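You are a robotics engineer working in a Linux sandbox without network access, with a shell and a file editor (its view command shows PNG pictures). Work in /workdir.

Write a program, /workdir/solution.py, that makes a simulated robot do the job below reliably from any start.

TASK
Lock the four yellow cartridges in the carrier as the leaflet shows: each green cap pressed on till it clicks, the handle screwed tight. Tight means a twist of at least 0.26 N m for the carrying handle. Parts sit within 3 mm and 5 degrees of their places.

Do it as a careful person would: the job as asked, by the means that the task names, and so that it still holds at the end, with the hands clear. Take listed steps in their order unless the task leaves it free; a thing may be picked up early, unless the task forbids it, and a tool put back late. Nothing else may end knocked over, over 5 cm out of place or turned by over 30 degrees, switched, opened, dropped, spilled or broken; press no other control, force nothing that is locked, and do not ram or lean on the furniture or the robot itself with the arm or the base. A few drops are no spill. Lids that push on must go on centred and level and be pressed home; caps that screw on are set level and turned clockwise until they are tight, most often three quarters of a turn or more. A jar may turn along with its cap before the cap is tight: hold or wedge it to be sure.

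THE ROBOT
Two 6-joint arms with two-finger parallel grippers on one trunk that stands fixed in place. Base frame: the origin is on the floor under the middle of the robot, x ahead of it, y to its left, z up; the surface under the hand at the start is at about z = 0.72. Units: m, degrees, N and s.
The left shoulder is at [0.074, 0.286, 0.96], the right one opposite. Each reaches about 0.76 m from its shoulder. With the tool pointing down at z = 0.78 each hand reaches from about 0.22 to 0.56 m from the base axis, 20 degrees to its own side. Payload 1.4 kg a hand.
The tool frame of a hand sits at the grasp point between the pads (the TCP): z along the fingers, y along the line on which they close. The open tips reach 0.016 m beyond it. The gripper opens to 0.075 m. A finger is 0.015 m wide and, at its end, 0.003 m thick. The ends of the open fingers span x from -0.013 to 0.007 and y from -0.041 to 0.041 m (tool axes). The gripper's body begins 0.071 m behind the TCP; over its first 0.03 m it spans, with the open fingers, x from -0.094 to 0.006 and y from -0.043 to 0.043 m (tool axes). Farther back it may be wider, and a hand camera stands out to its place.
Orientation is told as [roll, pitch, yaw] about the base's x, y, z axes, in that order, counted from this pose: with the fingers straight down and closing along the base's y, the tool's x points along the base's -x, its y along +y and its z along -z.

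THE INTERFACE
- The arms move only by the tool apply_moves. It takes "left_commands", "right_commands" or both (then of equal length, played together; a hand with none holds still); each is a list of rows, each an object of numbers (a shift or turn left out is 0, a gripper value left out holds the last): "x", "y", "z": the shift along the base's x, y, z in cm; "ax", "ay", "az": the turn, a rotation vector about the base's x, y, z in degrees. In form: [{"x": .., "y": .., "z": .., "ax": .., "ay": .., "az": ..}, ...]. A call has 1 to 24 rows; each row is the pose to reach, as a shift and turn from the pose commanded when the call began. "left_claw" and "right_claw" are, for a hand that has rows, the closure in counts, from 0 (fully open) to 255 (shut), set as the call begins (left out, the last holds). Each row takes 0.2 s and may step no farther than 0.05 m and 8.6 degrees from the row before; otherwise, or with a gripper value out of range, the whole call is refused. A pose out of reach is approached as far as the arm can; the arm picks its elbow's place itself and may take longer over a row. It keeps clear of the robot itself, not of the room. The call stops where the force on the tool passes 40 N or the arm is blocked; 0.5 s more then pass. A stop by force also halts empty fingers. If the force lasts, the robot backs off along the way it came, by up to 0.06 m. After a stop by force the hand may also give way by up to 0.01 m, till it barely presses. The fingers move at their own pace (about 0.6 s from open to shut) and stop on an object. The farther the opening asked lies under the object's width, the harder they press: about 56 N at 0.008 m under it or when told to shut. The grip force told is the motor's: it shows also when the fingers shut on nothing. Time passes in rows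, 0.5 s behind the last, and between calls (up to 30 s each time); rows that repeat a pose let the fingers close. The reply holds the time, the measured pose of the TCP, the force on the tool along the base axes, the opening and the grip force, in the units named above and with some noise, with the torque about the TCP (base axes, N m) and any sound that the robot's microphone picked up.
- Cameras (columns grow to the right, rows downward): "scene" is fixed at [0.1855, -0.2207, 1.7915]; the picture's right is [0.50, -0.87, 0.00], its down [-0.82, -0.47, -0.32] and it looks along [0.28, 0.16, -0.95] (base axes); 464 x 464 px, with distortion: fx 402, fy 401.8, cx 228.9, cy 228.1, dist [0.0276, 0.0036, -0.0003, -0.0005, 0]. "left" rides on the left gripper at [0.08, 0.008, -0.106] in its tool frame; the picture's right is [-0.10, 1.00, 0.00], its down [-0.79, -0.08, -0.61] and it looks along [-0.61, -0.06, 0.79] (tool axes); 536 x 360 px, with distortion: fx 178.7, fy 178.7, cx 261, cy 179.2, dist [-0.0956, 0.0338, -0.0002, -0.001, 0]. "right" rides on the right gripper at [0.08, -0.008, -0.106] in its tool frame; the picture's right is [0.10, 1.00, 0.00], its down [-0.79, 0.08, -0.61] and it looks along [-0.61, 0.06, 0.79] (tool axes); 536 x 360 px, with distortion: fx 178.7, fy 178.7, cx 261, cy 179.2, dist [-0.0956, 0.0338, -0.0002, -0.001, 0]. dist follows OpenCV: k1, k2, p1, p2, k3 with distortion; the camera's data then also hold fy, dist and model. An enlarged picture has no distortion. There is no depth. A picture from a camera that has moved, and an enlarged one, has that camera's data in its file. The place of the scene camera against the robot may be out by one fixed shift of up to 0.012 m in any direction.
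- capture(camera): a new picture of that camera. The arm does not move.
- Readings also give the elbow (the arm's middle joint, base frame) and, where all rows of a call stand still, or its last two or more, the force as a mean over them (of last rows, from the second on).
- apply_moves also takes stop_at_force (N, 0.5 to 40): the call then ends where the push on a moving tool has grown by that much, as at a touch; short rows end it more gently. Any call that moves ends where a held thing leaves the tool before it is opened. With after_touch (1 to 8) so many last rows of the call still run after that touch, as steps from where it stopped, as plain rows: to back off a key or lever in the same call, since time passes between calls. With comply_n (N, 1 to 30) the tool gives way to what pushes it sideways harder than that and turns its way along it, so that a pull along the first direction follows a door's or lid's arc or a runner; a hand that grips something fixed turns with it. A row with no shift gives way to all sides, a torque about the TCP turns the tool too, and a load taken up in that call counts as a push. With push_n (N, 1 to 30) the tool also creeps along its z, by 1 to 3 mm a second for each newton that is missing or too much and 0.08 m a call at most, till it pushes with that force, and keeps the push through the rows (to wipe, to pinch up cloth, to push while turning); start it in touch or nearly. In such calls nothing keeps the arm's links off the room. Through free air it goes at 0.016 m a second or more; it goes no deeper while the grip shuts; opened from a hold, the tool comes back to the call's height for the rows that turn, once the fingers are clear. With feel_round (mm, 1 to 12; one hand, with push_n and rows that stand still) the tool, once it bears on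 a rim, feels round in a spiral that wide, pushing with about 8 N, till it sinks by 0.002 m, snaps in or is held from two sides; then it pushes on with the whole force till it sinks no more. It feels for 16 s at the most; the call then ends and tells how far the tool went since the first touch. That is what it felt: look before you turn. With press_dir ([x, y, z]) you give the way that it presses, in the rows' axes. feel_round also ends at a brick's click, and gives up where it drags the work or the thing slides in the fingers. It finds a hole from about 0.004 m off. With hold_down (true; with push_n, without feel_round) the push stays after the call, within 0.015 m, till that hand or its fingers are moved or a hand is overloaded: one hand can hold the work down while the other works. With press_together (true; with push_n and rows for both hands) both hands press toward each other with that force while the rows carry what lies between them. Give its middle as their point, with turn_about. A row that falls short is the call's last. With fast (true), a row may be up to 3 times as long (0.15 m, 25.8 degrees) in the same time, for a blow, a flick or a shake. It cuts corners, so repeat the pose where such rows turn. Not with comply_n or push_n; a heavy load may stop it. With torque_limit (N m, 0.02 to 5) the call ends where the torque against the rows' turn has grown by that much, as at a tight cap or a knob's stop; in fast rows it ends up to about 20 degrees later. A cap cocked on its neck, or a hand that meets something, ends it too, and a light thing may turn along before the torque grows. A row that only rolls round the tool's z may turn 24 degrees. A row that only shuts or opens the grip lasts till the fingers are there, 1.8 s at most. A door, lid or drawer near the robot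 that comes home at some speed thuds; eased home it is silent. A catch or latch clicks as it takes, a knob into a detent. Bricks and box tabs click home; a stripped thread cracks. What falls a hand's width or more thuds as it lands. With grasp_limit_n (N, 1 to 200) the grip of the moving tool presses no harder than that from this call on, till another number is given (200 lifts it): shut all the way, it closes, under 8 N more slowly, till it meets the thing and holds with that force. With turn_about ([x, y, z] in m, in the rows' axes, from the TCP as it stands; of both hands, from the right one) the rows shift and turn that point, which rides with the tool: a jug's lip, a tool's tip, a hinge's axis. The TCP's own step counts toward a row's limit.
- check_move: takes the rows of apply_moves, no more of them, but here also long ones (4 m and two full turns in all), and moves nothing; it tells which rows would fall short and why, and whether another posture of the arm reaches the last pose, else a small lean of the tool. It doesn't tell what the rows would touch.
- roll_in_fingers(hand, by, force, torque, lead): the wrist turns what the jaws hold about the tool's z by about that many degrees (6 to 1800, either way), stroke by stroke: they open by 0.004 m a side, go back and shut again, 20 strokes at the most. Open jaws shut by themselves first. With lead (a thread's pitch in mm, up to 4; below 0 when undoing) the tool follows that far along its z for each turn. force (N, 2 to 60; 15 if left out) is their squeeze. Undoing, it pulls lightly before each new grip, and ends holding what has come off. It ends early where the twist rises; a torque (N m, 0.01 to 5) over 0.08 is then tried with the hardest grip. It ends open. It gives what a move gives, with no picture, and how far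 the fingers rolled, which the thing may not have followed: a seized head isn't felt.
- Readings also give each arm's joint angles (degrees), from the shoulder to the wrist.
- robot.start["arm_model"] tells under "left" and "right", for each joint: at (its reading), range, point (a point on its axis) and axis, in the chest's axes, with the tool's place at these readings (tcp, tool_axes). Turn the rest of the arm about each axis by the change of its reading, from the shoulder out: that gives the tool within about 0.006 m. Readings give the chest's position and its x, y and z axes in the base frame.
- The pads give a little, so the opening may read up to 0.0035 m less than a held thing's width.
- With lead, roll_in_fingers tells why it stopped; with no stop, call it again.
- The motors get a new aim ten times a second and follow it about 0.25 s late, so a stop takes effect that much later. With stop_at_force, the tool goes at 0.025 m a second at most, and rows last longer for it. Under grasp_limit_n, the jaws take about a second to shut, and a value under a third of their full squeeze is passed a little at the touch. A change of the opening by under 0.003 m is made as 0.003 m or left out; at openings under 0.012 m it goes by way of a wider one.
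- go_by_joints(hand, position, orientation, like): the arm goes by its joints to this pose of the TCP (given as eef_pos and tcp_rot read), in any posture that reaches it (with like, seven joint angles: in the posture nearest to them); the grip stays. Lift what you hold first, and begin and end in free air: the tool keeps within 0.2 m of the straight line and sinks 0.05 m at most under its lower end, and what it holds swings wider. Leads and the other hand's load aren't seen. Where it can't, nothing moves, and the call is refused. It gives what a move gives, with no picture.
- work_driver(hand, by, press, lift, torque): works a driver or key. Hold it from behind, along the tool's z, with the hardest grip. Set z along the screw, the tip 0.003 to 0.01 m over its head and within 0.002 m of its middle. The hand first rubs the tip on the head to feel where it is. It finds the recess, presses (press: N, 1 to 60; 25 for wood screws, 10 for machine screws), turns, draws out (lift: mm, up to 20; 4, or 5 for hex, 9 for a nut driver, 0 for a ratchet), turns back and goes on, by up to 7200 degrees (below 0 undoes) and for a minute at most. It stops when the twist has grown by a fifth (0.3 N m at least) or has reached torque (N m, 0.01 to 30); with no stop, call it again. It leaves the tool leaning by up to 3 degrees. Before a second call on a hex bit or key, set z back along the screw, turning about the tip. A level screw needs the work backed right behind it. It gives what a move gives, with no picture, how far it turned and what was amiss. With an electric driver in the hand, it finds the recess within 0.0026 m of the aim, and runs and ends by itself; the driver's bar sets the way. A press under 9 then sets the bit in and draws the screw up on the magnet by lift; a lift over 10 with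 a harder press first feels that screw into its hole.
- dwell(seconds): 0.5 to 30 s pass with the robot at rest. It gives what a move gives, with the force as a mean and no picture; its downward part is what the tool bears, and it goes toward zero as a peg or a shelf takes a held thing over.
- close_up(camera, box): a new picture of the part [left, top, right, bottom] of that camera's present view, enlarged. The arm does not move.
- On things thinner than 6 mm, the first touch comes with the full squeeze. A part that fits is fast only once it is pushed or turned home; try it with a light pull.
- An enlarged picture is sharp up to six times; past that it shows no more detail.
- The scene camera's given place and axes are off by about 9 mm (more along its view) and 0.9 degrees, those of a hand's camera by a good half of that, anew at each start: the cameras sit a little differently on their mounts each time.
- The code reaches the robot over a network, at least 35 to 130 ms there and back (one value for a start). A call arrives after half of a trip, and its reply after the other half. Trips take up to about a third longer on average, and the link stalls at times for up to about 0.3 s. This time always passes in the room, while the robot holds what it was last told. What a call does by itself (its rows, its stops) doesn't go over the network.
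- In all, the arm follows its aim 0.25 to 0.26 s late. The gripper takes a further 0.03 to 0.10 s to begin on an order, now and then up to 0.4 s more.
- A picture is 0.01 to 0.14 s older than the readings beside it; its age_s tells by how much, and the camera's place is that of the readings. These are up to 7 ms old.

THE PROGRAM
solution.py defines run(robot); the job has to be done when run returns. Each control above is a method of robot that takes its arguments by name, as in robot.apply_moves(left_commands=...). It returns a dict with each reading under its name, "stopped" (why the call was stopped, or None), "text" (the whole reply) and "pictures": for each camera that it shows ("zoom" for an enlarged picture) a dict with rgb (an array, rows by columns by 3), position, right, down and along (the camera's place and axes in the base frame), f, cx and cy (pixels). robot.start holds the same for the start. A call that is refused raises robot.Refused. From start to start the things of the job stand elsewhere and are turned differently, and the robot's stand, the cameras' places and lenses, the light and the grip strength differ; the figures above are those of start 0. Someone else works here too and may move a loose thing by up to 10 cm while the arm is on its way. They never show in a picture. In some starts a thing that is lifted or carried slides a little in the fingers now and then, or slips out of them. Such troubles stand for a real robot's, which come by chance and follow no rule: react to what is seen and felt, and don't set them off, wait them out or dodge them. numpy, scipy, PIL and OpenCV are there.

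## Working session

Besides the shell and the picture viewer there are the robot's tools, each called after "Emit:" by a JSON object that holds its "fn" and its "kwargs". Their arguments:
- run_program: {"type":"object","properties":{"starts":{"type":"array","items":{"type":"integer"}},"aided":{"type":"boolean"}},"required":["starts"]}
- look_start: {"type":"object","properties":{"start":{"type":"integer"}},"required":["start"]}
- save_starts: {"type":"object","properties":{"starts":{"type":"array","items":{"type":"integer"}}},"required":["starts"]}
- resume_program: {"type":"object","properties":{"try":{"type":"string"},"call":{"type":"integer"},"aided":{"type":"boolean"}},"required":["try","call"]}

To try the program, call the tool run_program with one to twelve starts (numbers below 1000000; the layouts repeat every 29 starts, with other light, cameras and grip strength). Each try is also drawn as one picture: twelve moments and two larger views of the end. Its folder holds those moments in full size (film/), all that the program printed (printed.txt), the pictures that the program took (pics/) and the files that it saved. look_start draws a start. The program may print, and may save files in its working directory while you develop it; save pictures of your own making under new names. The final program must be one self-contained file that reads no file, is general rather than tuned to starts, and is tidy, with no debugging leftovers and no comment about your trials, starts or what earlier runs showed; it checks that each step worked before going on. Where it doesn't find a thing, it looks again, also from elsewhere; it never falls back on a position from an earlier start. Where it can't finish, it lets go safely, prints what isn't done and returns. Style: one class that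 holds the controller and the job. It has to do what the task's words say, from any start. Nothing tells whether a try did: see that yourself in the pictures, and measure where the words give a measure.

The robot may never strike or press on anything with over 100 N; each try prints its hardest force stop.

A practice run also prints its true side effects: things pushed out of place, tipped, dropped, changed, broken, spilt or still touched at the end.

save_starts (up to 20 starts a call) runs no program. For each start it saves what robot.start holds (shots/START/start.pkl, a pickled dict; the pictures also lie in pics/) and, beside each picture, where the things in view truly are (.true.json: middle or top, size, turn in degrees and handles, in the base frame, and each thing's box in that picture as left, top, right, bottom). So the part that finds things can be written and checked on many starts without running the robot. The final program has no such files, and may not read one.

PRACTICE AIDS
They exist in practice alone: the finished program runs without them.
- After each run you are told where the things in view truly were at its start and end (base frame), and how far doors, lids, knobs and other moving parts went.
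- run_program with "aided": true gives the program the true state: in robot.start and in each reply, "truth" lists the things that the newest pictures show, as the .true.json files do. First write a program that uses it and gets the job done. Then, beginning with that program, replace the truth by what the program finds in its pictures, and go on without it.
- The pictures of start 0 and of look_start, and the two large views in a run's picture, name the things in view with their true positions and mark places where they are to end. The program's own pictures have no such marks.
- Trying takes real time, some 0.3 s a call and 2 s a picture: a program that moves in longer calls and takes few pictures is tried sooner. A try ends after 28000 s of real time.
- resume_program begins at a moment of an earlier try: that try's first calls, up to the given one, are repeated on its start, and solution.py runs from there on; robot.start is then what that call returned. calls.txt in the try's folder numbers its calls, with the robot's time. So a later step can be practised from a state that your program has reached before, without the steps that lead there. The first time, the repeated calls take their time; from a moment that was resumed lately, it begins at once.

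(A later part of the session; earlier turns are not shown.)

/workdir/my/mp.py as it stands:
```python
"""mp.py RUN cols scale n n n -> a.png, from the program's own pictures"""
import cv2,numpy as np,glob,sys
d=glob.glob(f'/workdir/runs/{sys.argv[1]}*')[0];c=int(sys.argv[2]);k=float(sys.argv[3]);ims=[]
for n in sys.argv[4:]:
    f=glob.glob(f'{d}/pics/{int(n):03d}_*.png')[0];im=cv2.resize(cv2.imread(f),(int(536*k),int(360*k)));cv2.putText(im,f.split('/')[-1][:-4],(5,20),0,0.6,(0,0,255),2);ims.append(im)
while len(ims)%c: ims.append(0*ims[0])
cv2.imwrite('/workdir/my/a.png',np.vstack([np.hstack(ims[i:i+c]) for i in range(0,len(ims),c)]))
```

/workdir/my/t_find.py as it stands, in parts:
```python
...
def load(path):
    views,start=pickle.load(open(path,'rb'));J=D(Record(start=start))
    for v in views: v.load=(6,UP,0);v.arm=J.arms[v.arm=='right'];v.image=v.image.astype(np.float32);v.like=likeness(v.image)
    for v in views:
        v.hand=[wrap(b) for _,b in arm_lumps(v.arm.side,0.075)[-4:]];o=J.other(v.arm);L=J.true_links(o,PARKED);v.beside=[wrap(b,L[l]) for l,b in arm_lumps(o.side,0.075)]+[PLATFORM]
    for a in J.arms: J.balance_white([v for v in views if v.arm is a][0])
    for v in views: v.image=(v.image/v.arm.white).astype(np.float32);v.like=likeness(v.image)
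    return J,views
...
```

```bash
cd /workdir/my; cat src/80_job.py
```

```text
    # ------------------------------------------------------------ finding everything

    def survey(self):
        """Look over the table from above, find the parts and note what stands around them."""
        for arm in self.arms:
            self.balance_white(self.picture(arm))
            self.send(arm, self.true_joints(arm) + np.outer([0.3, 0.6, 1], [0, -5, -3, -6, 0, 0]) * DEG)
        self.furniture.append(block(600, 50, 0, 2000, at=shift(0.4, -0.52)))
        views = []
        for arm in self.arms:
            for joints in OUTLOOKS:
                views += self.view_from(arm, joints * [arm.side, 1, 1, 1, arm.side, arm.side])
        if not self.find_carrier(views):
            for view in self.further_views(np.array([0.43, 0])):
                views.append(view)
                if self.find_carrier([view]):
                    break
            else:
                raise RuntimeError("the carrier can't be seen")
        self.board = self.carrier.pose @ shift(*BOARD_MIDDLE)
        self.find_all(views)
        self.refit(views)
        self.board = self.carrier.pose @ shift(*BOARD_MIDDLE)
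        self.furnish()

    def look_closely(self, thing):
        """Look at a loose thing from several sides, until it is plain how it rests."""
        thing.told = True
        for view in islice(self.further_views(self.middle(thing)[:2]), 5):
            self.absorb(view, self.things)
            self.examine(thing, [view, *self.enlarge(view.arm, [thing])])
            thing.votes += 0.4 * (thing.kind is HANDLE and (thing.match or 0) > 0.7)
            if thing in self.lost or thing.votes > 0.7:
                break

    def make_sure(self, things):
        """Look closely at those of the things that seem to rest in an odd way."""
        for thing in things:
            odd = abs(lean(thing.pose) - lean(thing.kind.rests[0])) > 15 * DEG or self.may_tip(thing)
            if odd and not thing.told and thing in self.things:
                self.look_closely(thing)

    def furnish(self, daring=0):
        """Note what stands around the board. With daring, margins and the ample room for the leaflet are cut down."""
        self.furniture = [Record(half=box.half, corner=box.corner, at=self.board @ box.at) for box in SURROUNDINGS]
        self.furniture[-1].at = shift(0.012 * daring, -0.022 * daring) @ self.furniture[-1].at
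        self.daring = daring

    def view_from(self, arm, joints):
        """A list with the view from these joint angles; empty if the arm can't get there."""
        return [self.picture(arm)] if self.park(self.other(arm)) and self.travel(arm, joints) else []

    def further_views(self, centre):
        """Views of a spot on the table from several sides, then of other spots, the nearest first."""
        spots = np.array(list(product((0.28, 0.48, 0.66), (-0.38, -0.13, 0.13, 0.38))))
        ways = pointing(*np.array(list(product(range(-120, 121, 20), range(0, 61, 15)))).T * DEG)
        used = np.zeros((1, 3))
        for spot in [centre] * 3 + list(spots[np.argsort(norm(spots - centre, axis=1))]):
            tools = shift(*spot, BOARD_TOP) @ ways @ shift(-0.02, 0, -np.array([[0.24], [0.3], [0.38]]))
            tools = tools[tools[..., 2, 3] > 0.95]
            new = np.minimum(cdist(tools[:, :3, 3], used).min(1), 0.15)
            merit, merits = 2 * new - norm(tools[:, :3, 3] - [*spot, BOARD_TOP], axis=1), []
            for arm in self.arms:
                joints = self.solve(arm, tools)
                fine = self.clearance(arm, joints, self.obstacles(), other=PARKED) > 0.02
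                merits.append(np.where(fine & (self.room(arm, joints) > 0) & (arm.held is None), merit, -np.inf))
            side, best = np.unravel_index(np.argmax(merits), np.shape(merits))
            if np.isfinite(merits[side][best]):
                used = np.vstack([used, tools[best, :3, 3]])
                yield from self.view_from(self.arms[side], self.solve(self.arms[side], tools[best]))

    def follow_carrier(self):
        """Seek the carrier, with what rides on it, round the place where it was; first without moving."""
        start = self.carrier.pose
        trials = [(shift(*aside) @ start @ turn(Z, angle * DEG), (0, 0, 12), (20, 20, 0))
                  for angle, aside in product((0, 30, -30), ASIDES)]
        for view in chain(map(self.picture, self.arms), self.further_views(start[:2, 3])):
            self.review(view)
            self.reconsider(self.carrier, [view], trials)
            self.note("search", view)
            if self.matched(self.carrier) > 0.65:
                return
        raise RuntimeError("the carrier can't be seen")

    def search(self):
        """Look from more and more places until no part is lost."""
        zones = [box.at[:2, 3] for thing in self.lost for box in thing.zone]
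        views = []
        for view in self.further_views(zones[0] if zones else self.board[:2, 3]):
            self.review(view)
            views.append(view)
            self.find_all(views[-3:])
            self.note("search", view)
            if not self.lost:
                break
        for thing in self.lost:
            thing.zone = []

    # ------------------------------------------------------------ the steps of the leaflet

    def of_kind(self, kind):
        return [thing for thing in self.things if thing.kind is kind]

    def loose(self, kind):
        return [thing for thing in self.of_kind(kind) if thing.seat is None]

    def free_seats(self, kind):
        return [seat for seat in kind.seats if all(thing.seat is not seat for thing in self.of_kind(kind))]

    def grasp_cost(self, thing):
        return (self.efforts(thing, self.resting(thing.kind, self.pose(thing))) + thing.kind.costs).min()

    def clear_the_way(self):
        """Move small parts away from the carrier that the hands can get at now, but hardly once it is full."""
        self.make_sure(self.loose(CAP) + self.loose(HANDLE))
        for thing in self.loose(CAP) + self.loose(HANDLE):
            if thing in self.things and norm((self.pose(thing) - self.carrier.pose)[:2, 3]) < 0.25:
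                self.furnish(daring=2)
                now, things = self.grasp_cost(thing), self.things
                self.things = [other for other in things if other.kind is CAP or other is thing]
                self.furniture += [block(81, 81, 0, 30, 35, self.carrier.pose),
                                   block(75, 75, 0, 200, 20, self.carrier.pose)]
                later, self.things = self.grasp_cost(thing), things
                self.furnish()
                if later > max(3.5, now + 0.5):
                    plan = self.best_plan([thing], [self.seating(thing.kind, thing.kind.seats[-1])], direct=False)
                    if plan:
                        self.take(plan)
                        self.set_aside(plan.arm, plan.goal)

    def set_aside(self, arm, *wanted):
        if not any(self.put_down(arm, stop) for stop in [*wanted, *self.stops(arm.held), arm.origin]):
            raise RuntimeError(f"no place to set the {arm.held.kind.name} down")

    def best_plan(self, things, goals, direct=True):
        """The best first leg for bringing one of the things to one of the goals, more daring only if need be."""
        for daring in range(4):
            self.furnish(daring)
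            if min(map(self.grasp_cost, things)) == np.inf:
                continue
            plans = [self.plan(thing, goals) for thing in things if direct]
            if all(plan.cost > 7 for plan in plans):
                plans += [self.plan(thing, goals, self.stops(thing), direct) for thing in things]
            plan = min(plans, key=lambda plan: plan.cost)
            if plan.cost < (np.inf if daring == 3 else 22):
                return plan
        self.furnish()
        return None

    def choose(self, kind, goals):
        """A plan for one of the loose parts of a kind."""
        self.make_sure(self.loose(kind))
        for _ in range(2):
            plan = self.loose(kind) and self.best_plan(self.loose(kind), goals)
            if plan:
                return plan
            for thing in self.loose(kind):
                self.look_closely(thing)
        for thing in self.loose(kind):
            self.lose(thing)
        raise RuntimeError(f"no {kind.name} can be seen and grasped")

    def fetch(self, kind, seats):
        """Bring a loose part over one of the seats, grasping it anew on the way if need be."""
        for _ in range(4):
            if self.lost:
                self.search()
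            plan = self.choose(kind, [self.seating(kind, seat) for seat in seats])
            self.take(plan)
            if plan.goal.seat is None:
                self.set_aside(plan.arm, plan.goal)
                continue
            if self.gone(self.carrier, plan.arm.view):
                self.follow_carrier()
            self.doubt(self.carrier, (0, 0, 0.5), (1, 1, 0))
            for seat in sorted(seats, key=lambda seat: seat is not plan.goal.seat):
                spin = self.carry(plan.arm, self.seating(kind, seat))
                if spin is not None and self.matched(self.carrier) < 0.35:
                    self.follow_carrier()
                    spin = self.carry(plan.arm, self.seating(kind, seat))
                if spin is not None:
                    return plan.arm, seat, spin
            self.set_aside(plan.arm)
        raise RuntimeError(f"the {kind.name} can't be brought to its seat")

    def fit(self, kind, seats):
        """Put one more part of a kind into one of the seats."""
        arm, seat, spin = self.fetch(kind, seats)
        self.clicked, self.screwed = False, 0
        self.sink(arm, seat @ spin)
        self.push_home(arm, self.carrier.pose @ seat @ spin)
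        self.leave_seated(arm, seat, spin)

    def refit_askew(self, thing):
        """Grasp anew a thing that leans in its seat or stands too high there, and push it home."""
        seat, spin = thing.seat, turn(Z, heading(thing.pose))
        plan = self.best_plan([thing], [self.seating(thing.kind, seat)])
        if not plan:
            raise RuntimeError(f"the {thing.kind.name} can't be grasped in its seat")
        self.grip(plan.arm, thing, plan.grasp, plan.width)
        self.push_home(plan.arm, self.carrier.pose @ seat @ spin)
        self.leave_seated(plan.arm, seat, spin)

    def push_home(self, arm, seat):
        """Bring the held thing, which has entered its seat, all the way down. If it leans, it is pulled upright."""
        kind, pull, down = arm.held.kind, np.zeros(2), 0
        if kind is not CAP:
            self.descend(arm, seat)
        if kind is CARTRIDGE or kind is YOKE and self.height(arm, seat) > 3 * MM:
            for force in (10, 16, 22, 28, 34, 34, 34):
                self.press(arm, seat, force, pull)
                *miss, height = (self.tool(arm) - self.over(arm, seat))[:3, 3]
                pull = np.clip(pull - miss, -0.03, 0.03)
                down += height < 5.5 * MM
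                if down >= 2 and norm(miss) < 4 * MM:
                    break

    def see_seated(self, thing, views, seat):
        """Judge from views if a thing sits right in a seat, or rather leans there or stands too high."""
        doubts = [((1, 1, 3), (1, 1, 1)), ((4, 4, 3), (1, 1, 1)), ((0, 0, 3), (1, 1, 8)), ((4, 4, 3), (1, 1, 6))]
        self.reconsider(thing, views, [(seat @ turn(Z, heading(thing.pose)), *doubt) for doubt in doubts], seat[:3, 3])

    def leave_seated(self, arm, seat, spin):
        """Let go of the held thing in its seat, and see from two sides that it sits there."""
        thing = arm.held
        self.doubt(self.carrier, (0, 0, 1), (2, 2, 0))
        self.believe(thing, self.carrier, seat @ spin, (0.5, 0.5, 3), (0.7, 0.7, 1), seat[:3, 3])
        views = self.let_go(arm)
        self.see_seated(thing, views, seat)
        if not self.sees(thing) and self.painted(thing, views[0])[0] < 0.6:
            self.lose(thing)
            raise RuntimeError(f"the {thing.kind.name} didn't stay in its seat")
        thing.seat = seat
        if thing.kind not in SMALL:
            self.see_seated(thing, views + self.look(self.other(arm), thing), seat)
        if self.askew(thing):
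            raise RuntimeError(f"the {thing.kind.name} doesn't sit right")
        self.believe(thing, self.carrier, seat @ turn(Z, heading(thing.pose)), (0.3, 0.3, 1), (0.7, 0.7, 0.4))
        self.note("seated", thing)

    def askew(self, thing):
        return (thing.seat is not None and thing.on is self.carrier and thing.kind not in SMALL
                and ((thing.pose - thing.seat)[2, 3] > 4.5 * MM or lean(thing.pose) > 2 * DEG))

    def round_handle(self, handle, headings, tilt):
        """Poses of the tool at the handle's bar, with the fingers tilted toward these headings."""
        return shift(*(self.pose(handle) @ BAR)[:3, 3]) @ pointing(headings, tilt) @ shift(z=-7 * MM)

    def choose_sweep(self, handle):
        """The arm, tilt and last heading that best allow quarter turns of the handle, and a bit more."""
        headings, sweeps = np.arange(-150, 151, 5) * DEG, []
        for arm, tilt in product(self.arms, np.array([40, 50, 60, 70]) * DEG):
            costs = self.effort(arm, self.round_handle(handle, headings, tilt), handle, FULL_OPENING)
            sweeps += [(costs[i:i + 24].mean() + 0.1 * tilt, arm, tilt, headings[i + 5])
                       for i in range(len(costs) - 23)]
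        cost, *sweep = min(sweeps, key=lambda sweep: sweep[0])
        if cost == np.inf:
            raise RuntimeError("no arm can turn the handle")
        return sweep

    def swing(self, arm, handle, tilt, end, pace, **options):
        """Swing the hand round the stud to a heading. Gives the reason if it is stopped."""
        start = bearing(self.tool(arm))
        headings = np.linspace(start, end, int(abs(end - start) / pace) + 2)[1:]
        return self.send(arm, self.solve(arm, self.round_handle(handle, headings, tilt)), **options)

    def tighten(self, arm, handle, tilt):
        """The last twist, made while pressing down so that the carrier doesn't turn along. True if it is tight."""
        axis = (inv(self.tool(arm)) @ self.pose(handle))[:3, 3]
        self.bear(arm, -1, axis)
        give = norm((self.command(arm, arm.joints) - arm.reading)[:3, 3])
        self.bear(arm, -min(10, 0.065 / give), axis)  # with more give the robot would stop as if blocked
        tight = False
        if not self.swing(arm, handle, tilt, bearing(self.tool(arm)), DEG, touching=True, step=0.008):
            stopped = self.swing(arm, handle, tilt, bearing(self.tool(arm)) - 22 * DEG, DEG,
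                                 touching=True, torque_limit=TIGHT_TORQUE)
            tight = "torque" in (stopped or "") or self.reply[arm.name + "_wrist_torque"][2] > TIGHT_TORQUE
            self.note("tighten", arm, handle, stopped)
        self.bear(arm, 0)
        self.swing(arm, handle, tilt, bearing(self.tool(arm)), DEG, touching=True, step=0.02)
        return tight

    def screw_tight(self, handle):
        """Screw the handle down by quarter turns, holding its bar by the ends and by the sides in turn."""
        arm, tilt, end = self.choose_sweep(handle)
        jams = 0
        for stroke in range(30):
            start = end + 5 * DEG + (heading(self.pose(handle)) - end - 5 * DEG) % (90 * DEG)
            if stroke == 0:
                grasp = inv(self.pose(handle)) @ self.round_handle(handle, start, tilt)
                self.approach(arm, handle, grasp, FULL_OPENING)
            else:
                self.swing(arm, handle, tilt, start, 7.5 * DEG)
                self.doubt(self.carrier, (0, 0, 1), (1, 1, 0))
                self.look(arm)
                goal = self.round_handle(handle, start, tilt)
                self.settle(arm, goal, goal[:3, 2], MM)
            self.fingers(arm, 0)
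            start, gripped = bearing(self.tool(arm)), 14 * MM < arm.opening < 62 * MM
            stopped = gripped and self.swing(arm, handle, tilt, end, 5 * DEG, touching=True, torque_limit=SNUG_TORQUE)
            if stopped and self.screwed > 0.7 * THREAD_LENGTH:
                self.tight = self.tighten(arm, handle, tilt)
            self.note("stroke", arm, handle, stopped)
            now = bearing(self.tool(arm))
            self.screwed = min(THREAD_LENGTH, self.screwed + THREAD_PITCH * (start - now) / (360 * DEG))
            bar = now + round((heading(self.pose(handle)) - start) / (90 * DEG)) * 90 * DEG - heading(self.carrier.pose)
            pose = handle.seat @ shift(z=-self.screwed) @ turn(Z, bar)
            self.believe(handle, self.carrier, pose, (0.2, 0.2, 3), (0.2, 0.2, 1))
            jams += bool(stopped)
            if self.tight or jams > 3 or not gripped:
                break
            self.fingers(arm, FULL_OPENING)
        self.draw_back(arm, handle, FULL_OPENING)
        self.look(arm, handle)
        if not gripped:
            self.lose(handle)
        if not self.tight:
            raise RuntimeError("the handle doesn't get tight")

    # ------------------------------------------------------------ the whole job

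    def work(self):
        """Do whatever the leaflet still asks for, in its order."""
        if self.board is None:
            self.survey()
        for thing in list(filter(self.askew, self.things)):
            self.refit_askew(thing)
        for kind in LEAFLET:
            while self.free_seats(kind):
                if self.lost:
                    self.search()
                seats = self.free_seats(kind)
                if kind is CARTRIDGE:
                    self.clear_the_way()
                    seats = [seat for seat in seats if seat[0, 3] == seats[0][0, 3]]  # the far pockets first
                self.fit(kind, seats)
        self.screw_tight(*self.of_kind(HANDLE))

    def recover(self):
        """After a setback, get the hands free and look again."""
        for arm in self.arms:
            if arm.held:
                self.hold_up(arm)
                self.glide(arm, shift(z=arm.held.kind.hover) @ self.tool(arm), 0.008, touching=True)
                self.inspect(arm)
                self.set_aside(arm)
            elif self.board is not None:
                self.bear(arm, 0)
                self.look(arm)
                if self.matched(self.carrier) < 0.35:
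                    self.follow_carrier()

    def undone(self):
        missing = [f"{count} x {kind.name} not fitted" for kind in LEAFLET if (count := len(self.free_seats(kind)))]
        missing += [f"a {thing.kind.name} sits askew" for thing in filter(self.askew, self.things)]
        return missing + ([] if self.tight else ["handle not tight"])

    def attempt(self, *steps):
        """Run steps and tell if all went well. No failure may keep the hands from getting free."""
        try:
            for step in steps:
                step()
        except Exception as setback:
            print("Setback:", setback)
            self.note("setback")
            return False
        return True

    def finish(self):
        """Get the hands clear. A thing that is still held is set down on what lies below it."""
        for arm in self.arms:
            if arm.held:
                pose = self.pose(arm.held)
                self.descend(arm, shift(z=TABLE_TOP - apply(pose, arm.held.kind.skin)[:, 2].min()) @ pose)
                self.lose(arm.held)
                self.let_go(arm)
            self.park(arm)

    def run(self):
        if not (self.attempt(self.work) or any(self.attempt(self.recover, self.work) for _ in range(MOST_SETBACKS))):
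            self.attempt(self.recover)
        self.attempt(self.finish)
        print("Not done: " + ", ".join(self.undone()) if self.undone() else "Done: all parts fitted, handle tight.")


def run(robot):
    CarrierJob(robot).run()
```

```bash
cd /workdir/my; python3 mp.py 053_start368 4 0.8 243 244 247 248 252 253 260 261 264 265 270 271 277 278 286 290 294 295 303 306 314 315 323 327
```

```text
(no output)
```

View /workdir/my/a.png

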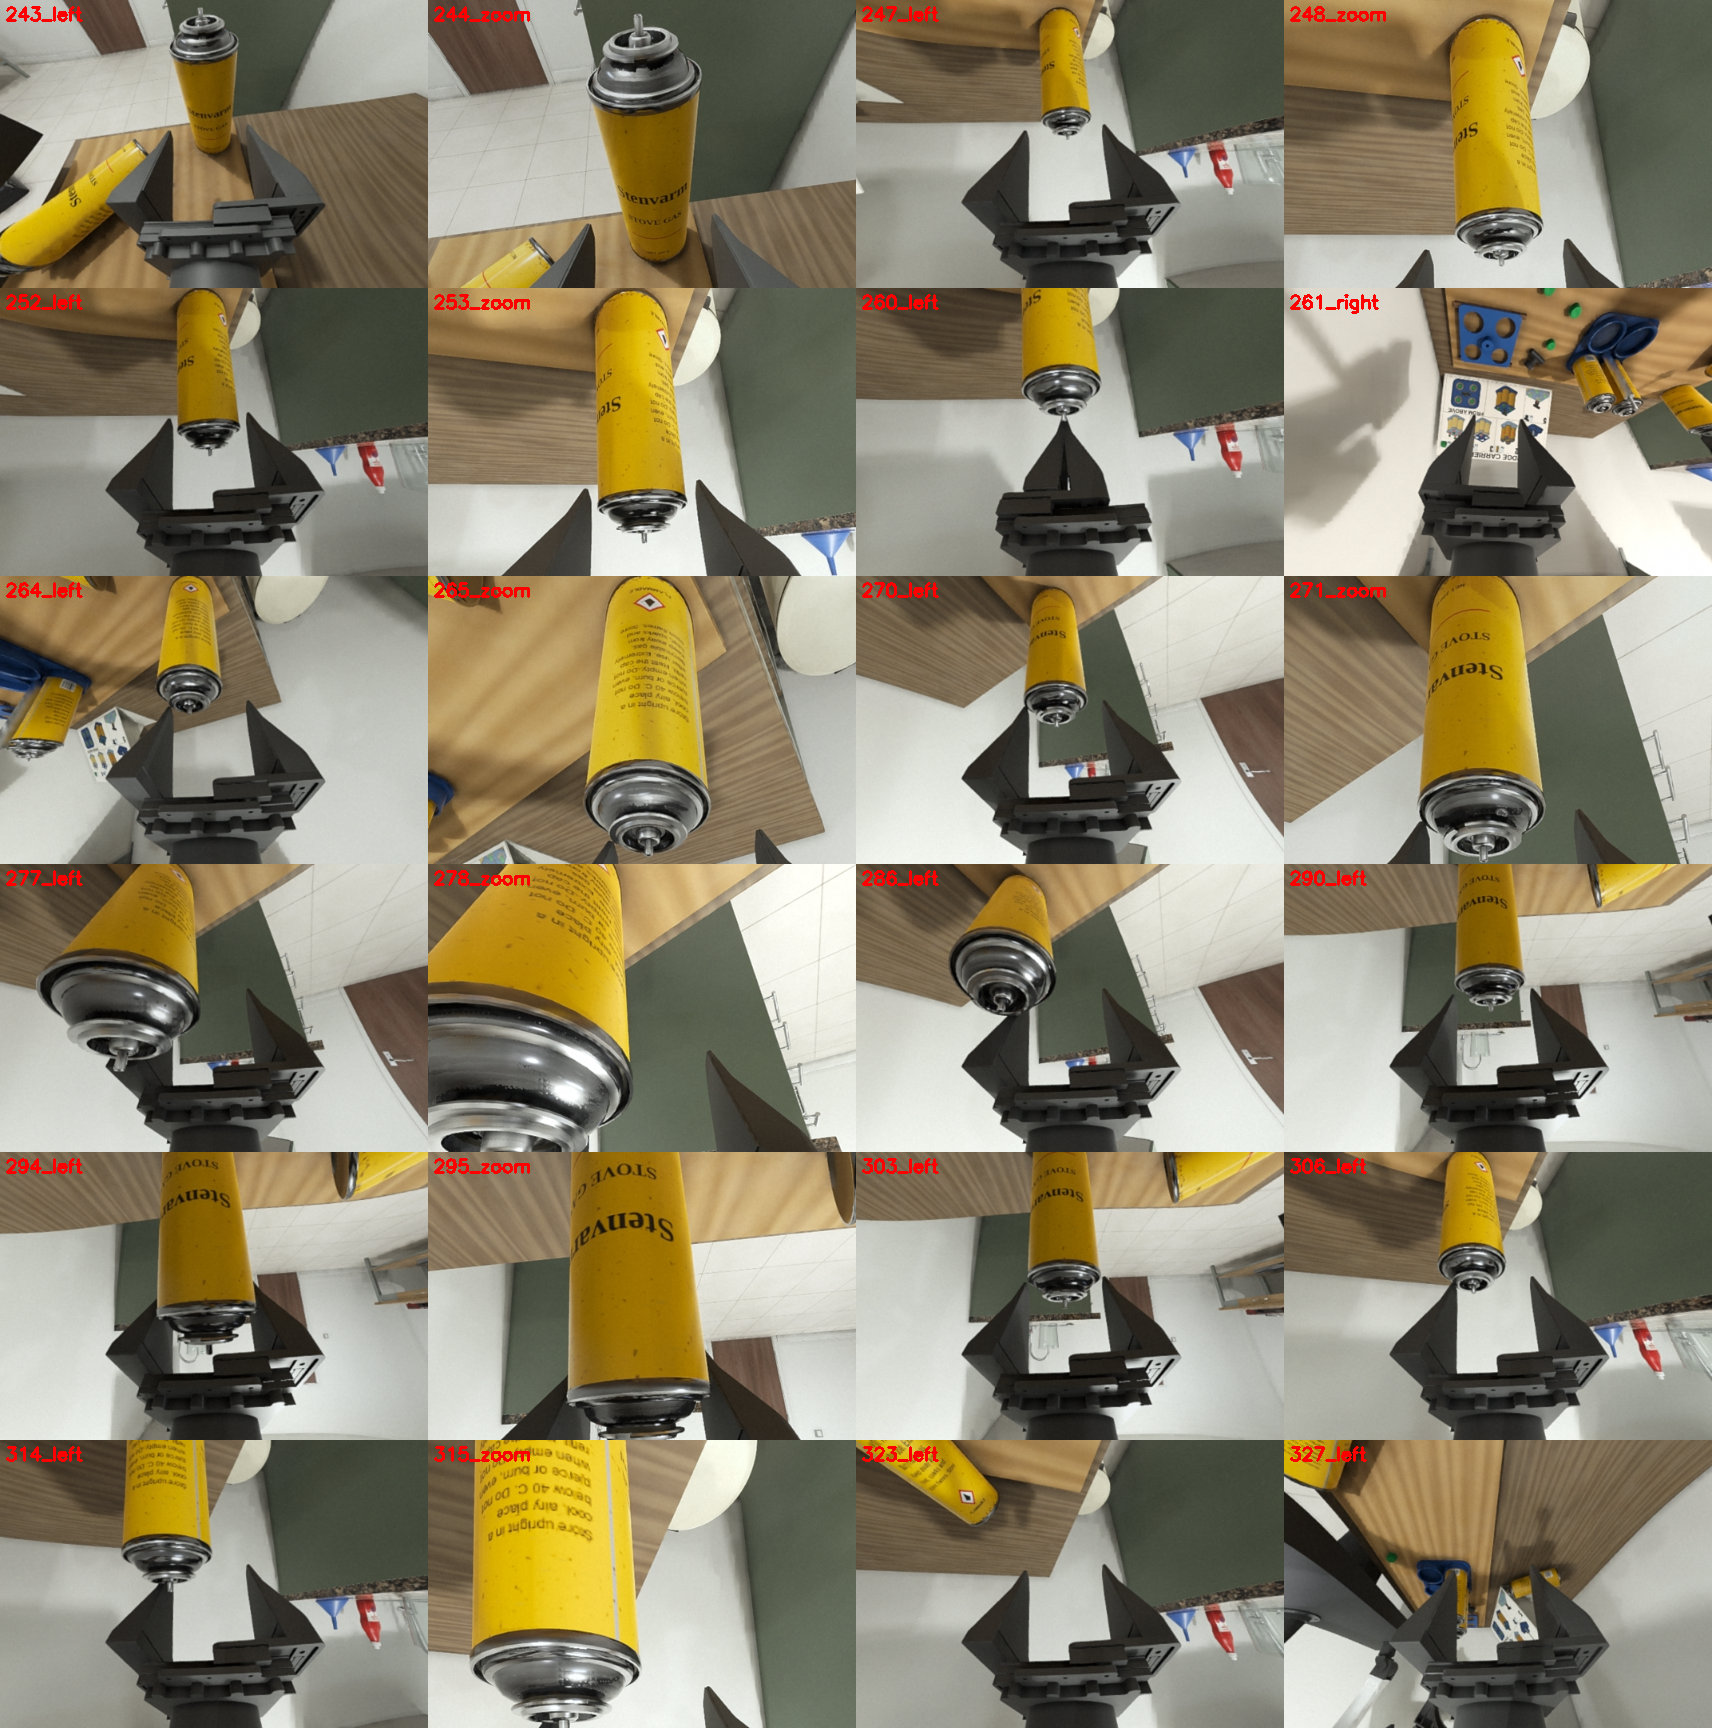

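```bash
cd /workdir/my; python3 - <<'E'
import json,glob,numpy as np
for n in (243,247,252,260,264,266,270,277,286,290,294,303,306,314,323):
    j=json.load(open(glob.glob(f'/workdir/runs/053_start368/pics/{n:03d}_*.json')[0]))
    print(n,{k:np.round(j[k],3).tolist() for k in ('position','along','down')})
E
cat src/70_hands.py; cat run_all.py
```

```text
243 {'position': [0.448, 0.261, 0.959], 'along': [-0.037, 0.546, -0.837], 'down': [-0.165, -0.829, -0.534]}
247 {'position': [0.272, 0.382, 0.971], 'along': [0.966, 0.16, -0.202], 'down': [0.213, -0.059, 0.975]}
252 {'position': [0.304, 0.39, 0.933], 'along': [0.964, 0.17, -0.203], 'down': [0.215, -0.052, 0.975]}
260 {'position': [0.337, 0.399, 0.953], 'along': [0.975, 0.175, -0.135], 'down': [0.15, -0.074, 0.986]}
264 {'position': [0.362, 0.504, 0.985], 'along': [0.761, -0.524, -0.384], 'down': [0.274, -0.277, 0.921]}
266 {'position': [0.362, 0.504, 0.985], 'along': [0.761, -0.523, -0.383], 'down': [0.274, -0.277, 0.921]}
270 {'position': [0.369, 0.313, 0.975], 'along': [0.53, 0.758, -0.38], 'down': [0.273, 0.271, 0.923]}
277 {'position': [0.38, 0.335, 0.93], 'along': [0.523, 0.761, -0.384], 'down': [0.285, 0.268, 0.92]}
286 {'position': [0.362, 0.315, 0.964], 'along': [0.523, 0.746, -0.412], 'down': [0.32, 0.276, 0.906]}
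290 {'position': [0.465, 0.242, 0.951], 'along': [0.072, 0.976, -0.206], 'down': [0.08, 0.2, 0.976]}
294 {'position': [0.466, 0.275, 0.908], 'along': [0.072, 0.976, -0.207], 'down': [0.096, 0.2, 0.975]}
303 {'position': [0.472, 0.248, 0.944], 'along': [0.046, 0.974, -0.222], 'down': [0.062, 0.219, 0.974]}
306 {'position': [0.348, 0.374, 0.978], 'along': [0.906, 0.242, -0.348], 'down': [0.347, 0.046, 0.937]}
314 {'position': [0.394, 0.395, 0.941], 'along': [0.949, 0.25, -0.193], 'down': [0.199, 0.003, 0.98]}
323 {'position': [0.343, 0.382, 0.954], 'along': [0.92, 0.235, -0.315], 'down': [0.325, -0.005, 0.946]}
    # ------------------------------------------------------------ looking again

    def matched(self, thing):
        """Share of the outlines of a thing and of what rides on it that matched last; NaN if too little showed."""
        shown = [other for other in self.things if thing in (other, other.on) and other.match is not None]
        total = sum(other.shown for other in shown)
        return sum(other.shown * other.match for other in shown) / total if total > 12 else np.nan

    def reconsider(self, thing, views, trials, pivot=None):
        """Fit a thing and its riders anew in trials, each a start and its doubts. Only a much better fit is kept."""
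        before = best = self.snapshot()
        match, small = self.matched(thing), thing.kind in SMALL
        if match < (FAIR_MATCH if small else 0.8):
            wanted, paint = max(match + 0.17, 0.55), self.painted(thing, views[0])[0] + (0.02 if small else -0.01)
            for thing.pose, turns, shifts in trials:
                self.doubt(thing, turns, shifts, pivot)
                for view in views:
                    self.absorb(view, [other for other in self.things if thing in (other, other.on)])
                if self.matched(thing) > wanted and self.painted(thing, views[0])[0] > paint:
                    best, wanted = self.snapshot(), self.matched(thing) + 0.08
                self.restore(before)
                if wanted > 0.9:
                    break
            self.restore(best)
            self.note("reconsider", thing, match)

    def gone(self, thing, view):
        return self.matched(thing) < 0.25 and self.painted(thing, view)[0] < 0.3

    def review(self, view):
        """Learn from a view. What it doesn't show at its place is sought in it anew, first nearby."""
        self.doubt(self.carrier, (0, 0, 0.2), (0.4, 0.4, 0))
        self.absorb(view, self.things)
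        large = [thing for thing in self.things if thing.on is None and thing.kind not in SMALL]
        for thing in [thing for thing in large if self.matched(thing) < 0.4]:
            self.reconsider(thing, [view], [(thing.pose, (0, 0, 8), (15, 15, 0))])
            if thing is not self.carrier and self.gone(thing, view):
                self.note("gone", thing)
                self.lose(thing)
        self.find_all([view])

    def enlarge(self, arm, things):
        """Learn from an enlarged view of some things. Gives it in a list, which is empty if they show large already."""
        things = [thing for thing in things if thing in self.things]
        if not things:
            return []
        to_camera = inv(self.tool(arm) @ arm.view.mount @ twist(arm.errors[MOUNT]))
        points = np.vstack([apply(to_camera @ self.pose(thing), thing.kind.skin) for thing in things])
        size = np.array(arm.view.image.shape[1::-1])
        pixels = project(arm.view, points).clip(0, size)
        share = max(*(np.ptp(pixels, axis=0) + 24) / size, 0.275 * MM * arm.view.focal[0] / points[:, 2].mean(), 1 / 6)
        if share > 0.8:
            return []
        corner = np.clip((pixels.min(0) + pixels.max(0) - share * size) / 2, 0, (1 - share) * size)
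        view, earlier = self.picture(arm, [*corner, *(corner + share * size)]), [thing.match for thing in self.things]
        self.absorb(view, self.things)
        for thing, match in zip(self.things, earlier):
            thing.match = match if thing.match is None else thing.match
        return [view]

    def ringed(self, view, pose, clear):
        """How clearly (-1 to 1) a cartridge at this pose before the camera shows the rings round its valve."""
        points, light = apply(pose, VALVE), np.log(view.image.sum(2) + 30)
        pixels, fine = project(view, points)[None], MM * view.focal[0] / norm(points[0])
        detail = np.abs(cv2.GaussianBlur(light, (0, 0), 0.3 * fine) - cv2.GaussianBlur(light, (0, 0), 2.5 * fine))
        seen = sample(clear, pixels, cv2.BORDER_CONSTANT)[0] * (cast([(pose, CARTRIDGE)], points)[0] > 0.99)
        return np.mean(seen * (2 * ramp(sample(detail, pixels)[0], 0.03, 0.1) - 1))

    def hollow(self, view, pose, clear):
        """How clearly (-1 to 1) a cap at this pose before the camera shows a dark mouth within a light rim."""
        pixels = project(view, apply(pose, MOUTH))
        colours = sample(view.image, pixels)
        green, light = likeness(colours)[5:, :, GREEN] > 0.5, np.log(colours[..., 1] + 15)
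        seen = green.any(0) * sample(clear, pixels, cv2.BORDER_CONSTANT).min(0)
        facing = ramp(pose[:3, 2] @ pose[:3, 3] / norm(pose[:3, 3]), 0.2, 0.4)
        return facing * np.mean(seen * (2 * ramp((light[5:] * green).max(0) - light[:5].mean(0), 0.15, 0.4) - 1))

    def weigh_ends(self, thing, view):
        """Vote on which way round a cartridge or a cap is, as their outlines hardly tell."""
        clear = self.uncovered(view, [other for other in self.things if other is not thing])
        clear, to_camera = cv2.erode(clear, np.ones((15, 15))), inv(self.camera(view)[0])
        middle, marked = frame(self.middle(thing)), self.hollow if thing.kind is CAP else self.ringed
        flipped = middle @ turn(Z if lies(thing.pose) else X, np.pi) @ inv(middle) @ thing.pose
        thing.votes += marked(view, to_camera @ thing.pose, clear) - marked(view, to_camera @ flipped, clear)
        self.note("ends", thing, view, thing.votes)
        if thing.votes < 0:
            thing.votes = -thing.votes
            self.rest(thing, flipped, 3)

    def examine(self, thing, views):
        """Judge from close views if a loose thing is still there, and if it rests as it seemed to from afar."""
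        self.reconsider(thing, views, [(thing.pose, (0, 0, 8), (12, 12, 0))])
        if self.gone(thing, views[0]):
            self.lose(thing)
            return
        if thing.kind in SMALL and self.matched(thing) < 0.7:
            before = thing.pose
            rivals = [spun_like(thing.kind, pose, before) for pose in self.likeliest(thing, views[0])]
            best = self.best_fit(thing, [before, *rivals], views, 4)
            if best.match > FAIR_MATCH:
                self.restore(best.after)
            thing.votes *= before[:3, 2] @ thing.pose[:3, 2] > 0.7
        if thing.kind is CAP or thing.kind is CARTRIDGE and lies(thing.pose):
            self.weigh_ends(thing, views[-1])

    def look(self, arm, *things):
        """Look with a hand camera, and once more enlarged at the given things."""
        view = self.picture(arm)
        self.review(view)
        views = [view] + self.enlarge(arm, things)
        self.note("look", arm, things, views)
        return views

    # ------------------------------------------------------------ choosing grasps

    def effort(self, arm, tools, thing, width, rise=EYE, push=0):
        """Cost of coming to, pushing at, rising from and leaving each of these tool poses; infinite if impossible."""
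        back, opening = thing.kind.approach, opening_for(width)
        stages = np.stack([tools, rise @ tools, tools @ shift(z=-0.4 * back), tools @ shift(z=-back)], -3)
        joints = self.solve(arm, stages)
        room = self.room(arm, joints).min(-1)
        cost, near = np.full(room.shape, np.inf), room > -(1 + self.daring) * DEG
        if near.any():
            gaps = self.clearance(arm, joints[near].reshape(-1, 6), self.obstacles([thing]), opening, other=PARKED)
            gap = (gaps.reshape(-1, 4) - np.array([0, 2, 2, 5]) * MM).min(1)
            gap = np.minimum(gap, self.trunk_gap(arm, joints[near][:, ::2], opening).min(1))
            strain = ramp(room[near], 20 * DEG, 0) ** 2 + 0.1 * (joints[near][:, 0, 4:] ** 2).sum(1)
            risk = 2 * ramp(gap, 18 * MM, 0) ** 2 + 24 * ramp(gap, 4 * MM, -6 * MM)
            risk += 24 * ramp(room[near], 2 * DEG, -4 * DEG)
            if push:
                risk += 4 * ramp(self.trunk_gap(arm, joints[near][:, 0], width, push), 0, -25 * MM)
            cost[near] = np.where(gap > -(1 + self.daring) * MM, strain + risk, np.inf)
        return cost

    def efforts(self, thing, place):
        """Table over arms, yaws and grasps of what it costs to hold a thing at a place."""
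        kind = thing.kind
        tools = place.pose @ YAWS[:, None] @ kind.grasps
        usable = (kind.yaws | (place.period == 1))[:, None] & (tools[..., 2, 2] < 0.2)
        usable &= (kind.costs < MAKESHIFT) | (place.seat is None)
        table = np.full((2,) + usable.shape, np.inf)
        for (row, arm), width in product(zip(table, self.arms), set(kind.widths)):
            some = usable & (kind.widths == width)
            row[some] = self.effort(arm, tools[some], thing, width, place.rise, place.push)
        lever = norm((tools[..., :3, 3] - apply(place.pose, kind.middle))[..., :2], axis=-1)
        return table + (kind.mass * lever / 0.01) ** 2

    def resting(self, kind, pose):
        """A place on the board or table. A part may be put there turned by any multiple of the period."""
        return Record(pose=pose, rise=LIFT, push=0, period=kind.period, seat=None)

    def canted(self, kind, seat, aside=(0, 0)):
        """Move that leans a part in its seat outward, and shifts it outward and sideways."""
        pose = self.carrier.pose @ shift(*seat[:3, 3]) @ turn(Z, np.arctan2(seat[1, 3], seat[0, 3]))
        return pose @ shift(*aside) @ turn(Y, kind.cant) @ inv(pose)

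    def seating(self, kind, seat):
        """A place on the carrier."""
        return Record(pose=self.carrier.pose @ seat, rise=shift(z=kind.hover) @ self.canted(kind, seat), push=kind.push,
                      period=len(YAWS) if kind is YOKE else 1, seat=seat)

    def stops(self, thing):
        """Free places on the board where a thing can be put down to be grasped anew."""
        kind = thing.kind
        blocks = [box for box in self.obstacles([thing]) if box.at[2, 3] + box.half[2] > BOARD_TOP + 5 * MM]
        cells = TABLE_CELLS[::5, ::5]
        points = np.dstack([cells, np.full(cells.shape[:2], BOARD_TOP + 0.02)])
        gaps = np.min([block_distance(box, apply(inv(box.at), points)) for box in blocks], 0).astype(np.float32)
        spots = cells[(self.inside_board(cells) > 0.02) & (cells[..., 0] > 0.25)]
        stretch = np.abs(norm(np.abs(spots) - [0.06, 0.3], axis=1) - 0.36)
        stops, rests, now = [], kind.rests, frame([0, 0, 0], self.pose(thing)[:3, :3])
        if kind is HANDLE and all(abs(lean(now) - lean(rest)) > 10 * DEG for rest in rests):  # propped up at the rim
            rests = rests + [shift(*-apply(now, kind.middle)[0, :2], -apply(now, kind.skin)[:, 2].min()) @ now]
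        for rest in rests:
            for pose in turnings(kind, rest, 3):
                skin = apply(pose, kind.skin)[:, :2]
                gap = sample(gaps, ((spots[:, None] + skin - cells[0, 0]) / (5 * CELL))[..., ::-1]).min(1)
                inside = self.inside_board(spots[:, None] + 0.6 * skin).min(1)
                merit = np.minimum(gap, 0.1) + np.minimum(inside, 0.05) - 0.3 * stretch
                merit[np.minimum(gap, inside) < 0.015] = -np.inf
                for side in (1, -1) * (3 if stands(rest) else 2):
                    best = (merit - (side * spots[:, 1] < 0)).argmax()
                    if merit[best] > -np.inf:
                        stops.append(self.resting(kind, shift(*spots[best], BOARD_TOP) @ pose))
                        merit[norm(spots - spots[best], axis=1) < 0.1] = -np.inf
        return stops

    def plan(self, thing, goals, stops=(), direct=True):
        """The first leg of the cheapest way to bring a thing to one of the goals, perhaps by way of stops."""
        kind, places = thing.kind, [*goals, *stops]
        costs = np.where(kind.yaws[:, None], kind.costs, np.inf)
        tables = np.array([self.efforts(thing, place) for place in places])
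        puts = np.array([np.min([np.roll(table, step, 1) for step in range(0, len(YAWS), place.period)], 0)
                         for table, place in zip(tables, places)])
        left = np.r_[np.zeros(len(goals)), np.full(len(stops), np.inf)][:, None, None, None]
        for _ in range(3 if stops else 0):
            onward = tables[len(goals):] + costs + (puts + left).min(0)
            left[len(goals):] = 3 + onward.min((1, 2, 3), keepdims=True)
        left[:len(goals)] = 0 if direct else np.inf
        takes = self.efforts(thing, self.resting(kind, self.pose(thing))) + costs
        for arm, tool in self.failed:
            unlike = norm((self.pose(thing) @ YAWS[:, None] @ kind.grasps - tool) * [1, 1, 1, 10], axis=(2, 3))
            takes[self.arms.index(arm)] += 1.5 * ramp(unlike, 1.2, 0)
        total = takes + puts + left
        place, arm, yaw, grasp = np.unravel_index(total.argmin(), total.shape)
        return Record(thing=thing, goal=places[place], arm=self.arms[arm], grasp=YAWS[yaw] @ kind.grasps[grasp],
                      width=kind.widths[grasp], cost=total.min())

    # ------------------------------------------------------------ taking and putting

    def sees(self, thing):
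        return (thing.match or 0) > FAIR_MATCH

    def approach(self, arm, thing, grasp, width):
        """Bring the open fingers round a thing, looking at it on the way."""
        kind = thing.kind
        self.park(self.other(arm))
        if abs(arm.opening - opening_for(width)) > 3 * MM:
            self.fingers(arm, opening_for(width))
        if not self.reach(arm, self.pose(thing) @ grasp @ shift(z=-kind.approach)):
            raise RuntimeError(f"no free way to the {kind.name}")
        planned = self.pose(thing) @ grasp
        often = sum(norm((tool - planned)[:3, 3]) < 0.08 for _, tool in self.failed) > 2
        for back in (0.4 * kind.approach, 0):
            if thing.on is None:
                self.doubt(thing, (0, 0, 2), (3, 3, 0))
            views = self.look(arm, thing)
            if thing.on is None and thing in self.things:
                self.examine(thing, views)
                if back and not often and not self.sees(thing):
                    self.lose(thing)
            if thing in self.lost or not alike(planned, self.pose(thing) @ grasp):
                raise RuntimeError(f"the {kind.name} isn't where it was")
            goal = self.pose(thing) @ grasp @ shift(z=-back)
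            way = self.solve(arm, between(self.tool(arm), goal, np.arange(1, 5) / 4))
            self.note("way", self.clearance(arm, way, self.obstacles([thing])).min(), untwist(inv(planned) @ self.pose(thing) @ grasp))
            if self.clearance(arm, way, self.obstacles([thing])).min() < -(4 + self.daring) * MM:
                raise RuntimeError(f"no room to grasp the {kind.name}")
            self.glide(arm, goal, 0.012)
            self.settle(arm, goal, goal[:3, 2], 1.2 * MM)
        self.note("at grasp", arm, thing, goal)
        if norm((self.tool(arm) - goal)[:3, 3]) > 6 * MM:
            self.draw_back(arm, thing, arm.opening)
            raise RuntimeError(f"the hand doesn't get round the {kind.name}")

    def grip(self, arm, thing, grasp, width):
        """Close the fingers on a thing."""
        self.approach(arm, thing, grasp, width)
        off = untwist(inv(self.tool(arm)) @ self.pose(thing) @ grasp) * [0, 1, 0, 1, 0, 1]
        self.fingers(arm, 0)
        if abs(arm.opening + 1.5 * MM - width) > 4 * MM:
            self.draw_back(arm, thing, opening_for(width))
            self.lose(thing)
            raise RuntimeError(f"the fingers missed the {thing.kind.name}")
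        arm.held, arm.width, arm.origin = thing, width, self.resting(thing.kind, self.pose(thing))
        self.believe(thing, arm, twist(off) @ inv(grasp), (0.5, 0.7, 0.5), (0.7, 0.4, 0.7), np.zeros(3))

    def take(self, plan):
        """Grasp a thing and lift it."""
        arm = plan.arm
        self.note("plan", plan)
        self.failed.append((arm, self.pose(plan.thing) @ plan.grasp))  # until the thing is up
        self.grip(arm, plan.thing, plan.grasp, plan.width)
        self.hold_up(arm)
        self.glide(arm, shift(z=0.04) @ self.tool(arm), 0.01)
        self.failed.pop()
        self.inspect(arm)
        if norm((inv(plan.thing.pose) - plan.grasp)[:3, 3]) > 12 * MM:
            self.set_aside(arm, arm.origin)
            raise RuntimeError(f"the {plan.thing.kind.name} slid in the fingers")

    def inspect(self, arm):
        """See how the held thing sits in the fingers. If its outline fits badly, it may have slid or swung."""
        thing, turns, shifts = arm.held, np.array([0.1, 2, 0.1]), np.array([2, 0.1, 2])
        self.doubt(thing, 0.15 * turns, 0.15 * shifts, np.zeros(3))
        views = self.look(arm, thing)
        down = -self.tool(arm)[2, :3] * [1, 0, 1] * thing.kind.middle[2]
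        trials = [(thing.pose, scale * turns, scale * shifts) for scale in (1.5, 5, 12)]
        trials += [(frame(share * down) @ thing.pose, 1.5 * turns, 2 * shifts) for share in (0.15, 0.3, 0.45, 0.6)]
        self.reconsider(thing, views, trials, np.zeros(3))

    def carry(self, arm, goal):
        """Bring the held thing over a goal; gives the turn about the thing's axis that suits the arm there."""
        thing = arm.held
        self.park(self.other(arm))
        turns = turn(Z, np.arange(0, 360, 5 if goal.period == 1 else 10 * goal.period) * DEG)
        for _ in range(3):
            tools = self.over(arm, goal.pose @ turns)
            costs = self.effort(arm, tools, thing, arm.width, goal.rise, goal.push)
            for i in np.argsort(costs)[:3]:
                if np.isfinite(costs[i]) and self.reach(arm, goal.rise @ tools[i]):
                    break
            else:
                return None
            self.inspect(arm)
            if alike(tools[i], self.over(arm, goal.pose @ turns[i])):
                return turns[i]
        return None

    def over(self, arm, seat, height=0):
        """Pose of the tool that holds its thing at a height over a seat."""
        return shift(z=height) @ seat @ inv(arm.held.pose)

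    def height(self, arm, seat):
        return (self.pose(arm.held) - seat)[2, 3]

    def lean_on(self, arm, force):
        """From the next move on, set the held thing's weight down and press it down with a force."""
        self.bear(arm, -force, arm.held.pose[:3, 3])

    def hold_up(self, arm):
        self.bear(arm, 9.81 * arm.held.kind.mass, apply(arm.held.pose, arm.held.kind.middle)[0])

    def descend(self, arm, seat, depth=-3 * MM):
        """Lower the held thing to a height over a seat, with a light push where it lags. False if it catches."""
        while (before := self.height(arm, seat)) > depth:
            self.hold_up(arm)
            self.glide(arm, self.over(arm, seat, max(before - 7 * MM, -3 * MM)), 0.003, touching=True)
            self.note("sink", arm, seat)
            if self.height(arm, seat) > max(before - 2 * MM, depth):
                self.lean_on(arm, 2.5)
                self.glide(arm, self.over(arm, seat, self.height(arm, seat)), 0.003, touching=True)
                self.note("sunk", arm, seat)
                if self.height(arm, seat) > max(before - 2.5 * MM, depth):
                    return False
        return True

    def lift_off(self, arm, seat):
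        """Lift the held thing clear of a seat. False if it sticks there."""
        kind = arm.held.kind
        self.hold_up(arm)
        tool = shift(z=kind.hover - self.height(arm, seat)) @ self.tool(arm)
        for more in (0, 12 * MM):
            self.glide(arm, shift(z=more) @ tool, 0.005, touching=True)
            if self.height(arm, seat) > kind.entry + 3 * MM:
                self.rebase(arm)
                break
        return self.height(arm, seat) > kind.entry

    def press(self, arm, seat, force, pull=np.zeros(2)):
        """Press the held thing into a seat with a force that swells and fades, perhaps pulling it aside."""
        tool, commands = self.over(arm, seat), []
        self.lean_on(arm, 0)
        while force > 5 and self.trunk_gap(arm, self.solve(arm, shift(*pull) @ tool), arm.opening, force) < -5 * MM:
            force -= 1
        for share in np.interp(np.arange(1, 18), [0, 7, 10, 17], [0, 1, 1, 0]):
            self.lean_on(arm, share * force)
            commands.append(self.commands(arm, self.solve(arm, shift(*share * pull) @ tool)))
        stopped = self.play(arm, commands, touching=True) or ""
        if "blocked" in stopped:
            self.lean_on(arm, 0.1 * force)  # the robot now aims at the reading of the bent arm, which still presses
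            self.rebase(arm)
        elif "body" in stopped:
            self.play(arm, commands[-1:], touching=True, step=0.015)
        self.note("press", arm, seat)

    def confirm(self, arm, seat, count):
        """Make sure that the held thing has found its way in: a cap must click, a cartridge set upright sink on."""
        if arm.held.kind is CAP:
            self.settle(arm, self.over(arm, seat, MM), tries=7)
            self.note("sunk", arm, seat)
            self.press(arm, seat, min(23 + 3 * count, 36))
            return self.clicked
        if arm.held.kind is CARTRIDGE:
            self.hold_up(arm)
            self.glide(arm, self.over(arm, seat, self.height(arm, seat) - 3 * MM), 0.004, touching=True)
            self.note("sink", arm, seat)
            return self.descend(arm, seat, 17 * MM)
        return True

    def enter(self, arm, spots):
        """Lower the held thing at one spot after the other until it enters, unless it catches far too high."""
        kind = arm.held.kind
        self.glide(arm, self.over(arm, spots[0], kind.entry + 6 * MM), 0.004)
        if self.height(arm, spots[0]) < kind.entry + 16 * MM:
            self.settle(arm, self.over(arm, spots[0], kind.entry + 4 * MM))
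            for spot in spots:
                if self.descend(arm, spot, kind.entered):
                    return True
                if self.height(arm, spot) > kind.entry + 5 * MM:
                    break
        return False

    def sink(self, arm, seat):
        """Lower the held thing onto a seat again and again, each time where the way in is likeliest, until it is in."""
        kind, too_high, unfelt, drift = arm.held.kind, 0, np.ones(len(SPOTS)), np.zeros(2)
        self.look(self.other(arm), arm.held)  # from the side it shows what the hand's own camera judges least well
        for count in range(kind.pecks * kind.rounds):
            prior = np.exp(-(SPOTS ** 2).sum(1) / 2 / ((2 + count / 16) * kind.play) ** 2)
            aside, pose = SPOTS[(prior * unfelt).argmax()], self.carrier.pose @ seat
            spot = shift(*aside - drift) @ pose
            spots = [self.canted(kind, seat, nudge) @ spot for nudge in NUDGES] if kind.cant else [spot]
            if self.enter(arm, spots) and self.confirm(arm, spot, count):
                return
            *miss, height = (self.pose(arm.held) - spots[-1])[:3, 3]
            touched = aside - drift + miss
            self.note("peck", aside, touched, height)
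            unfelt *= 1 - 0.9 * np.exp(-((SPOTS - touched) ** 2).sum(1) / 2 / kind.play ** 2)
            drift += 0.4 * (miss - drift)
            if not self.lift_off(arm, pose) and self.height(arm, pose) < kind.entered:
                return
            if height > kind.entry + 5 * MM or (count + 1) % kind.pecks == 0:
                self.doubt(self.carrier, (0, 0, 1), (2, 2, 0))
                self.inspect(arm)
                self.look(self.other(arm), arm.held)
                unfelt **= 0.7
                too_high += height > kind.entry + 5 * MM
                if too_high > 2:
                    break
        raise RuntimeError(f"the {kind.name} doesn't go into its seat")

    def draw_back(self, arm, thing, opening):
        tool = self.tool(arm)
        self.fingers(arm, opening)
        self.glide(arm, tool @ shift(z=-thing.kind.approach), 0.012)

    def let_go(self, arm):
        """Take the load off the hand, open it, draw back and look at the thing."""
        thing, arm.held = arm.held, None
        self.bear(arm, 0)
        self.glide(arm, self.tool(arm), 0.008, touching=True)
        self.draw_back(arm, thing, arm.width + 0.014)
        return self.look(arm, thing)

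    def put_down(self, arm, stop):
        """Set the held thing down on the board. False if the arm can't bring it there."""
        thing, spin = arm.held, self.carry(arm, stop)
        if spin is None:
            return False
        self.glide(arm, self.over(arm, stop.pose @ spin, 7 * MM), 0.006)
        self.descend(arm, stop.pose @ spin)
        self.rest(thing, stop.pose @ spin, 3)
        thing.told = True
        views = self.let_go(arm)
        if thing in self.things:
            self.examine(thing, views)
        if not self.sees(thing):
            self.lose(thing)
        return True
import sys; sys.path.insert(0,'/workdir/my')
from dev import *
def run(robot):
    J=Dev(robot)
    try: J.run()
    finally: J.save('end')
```

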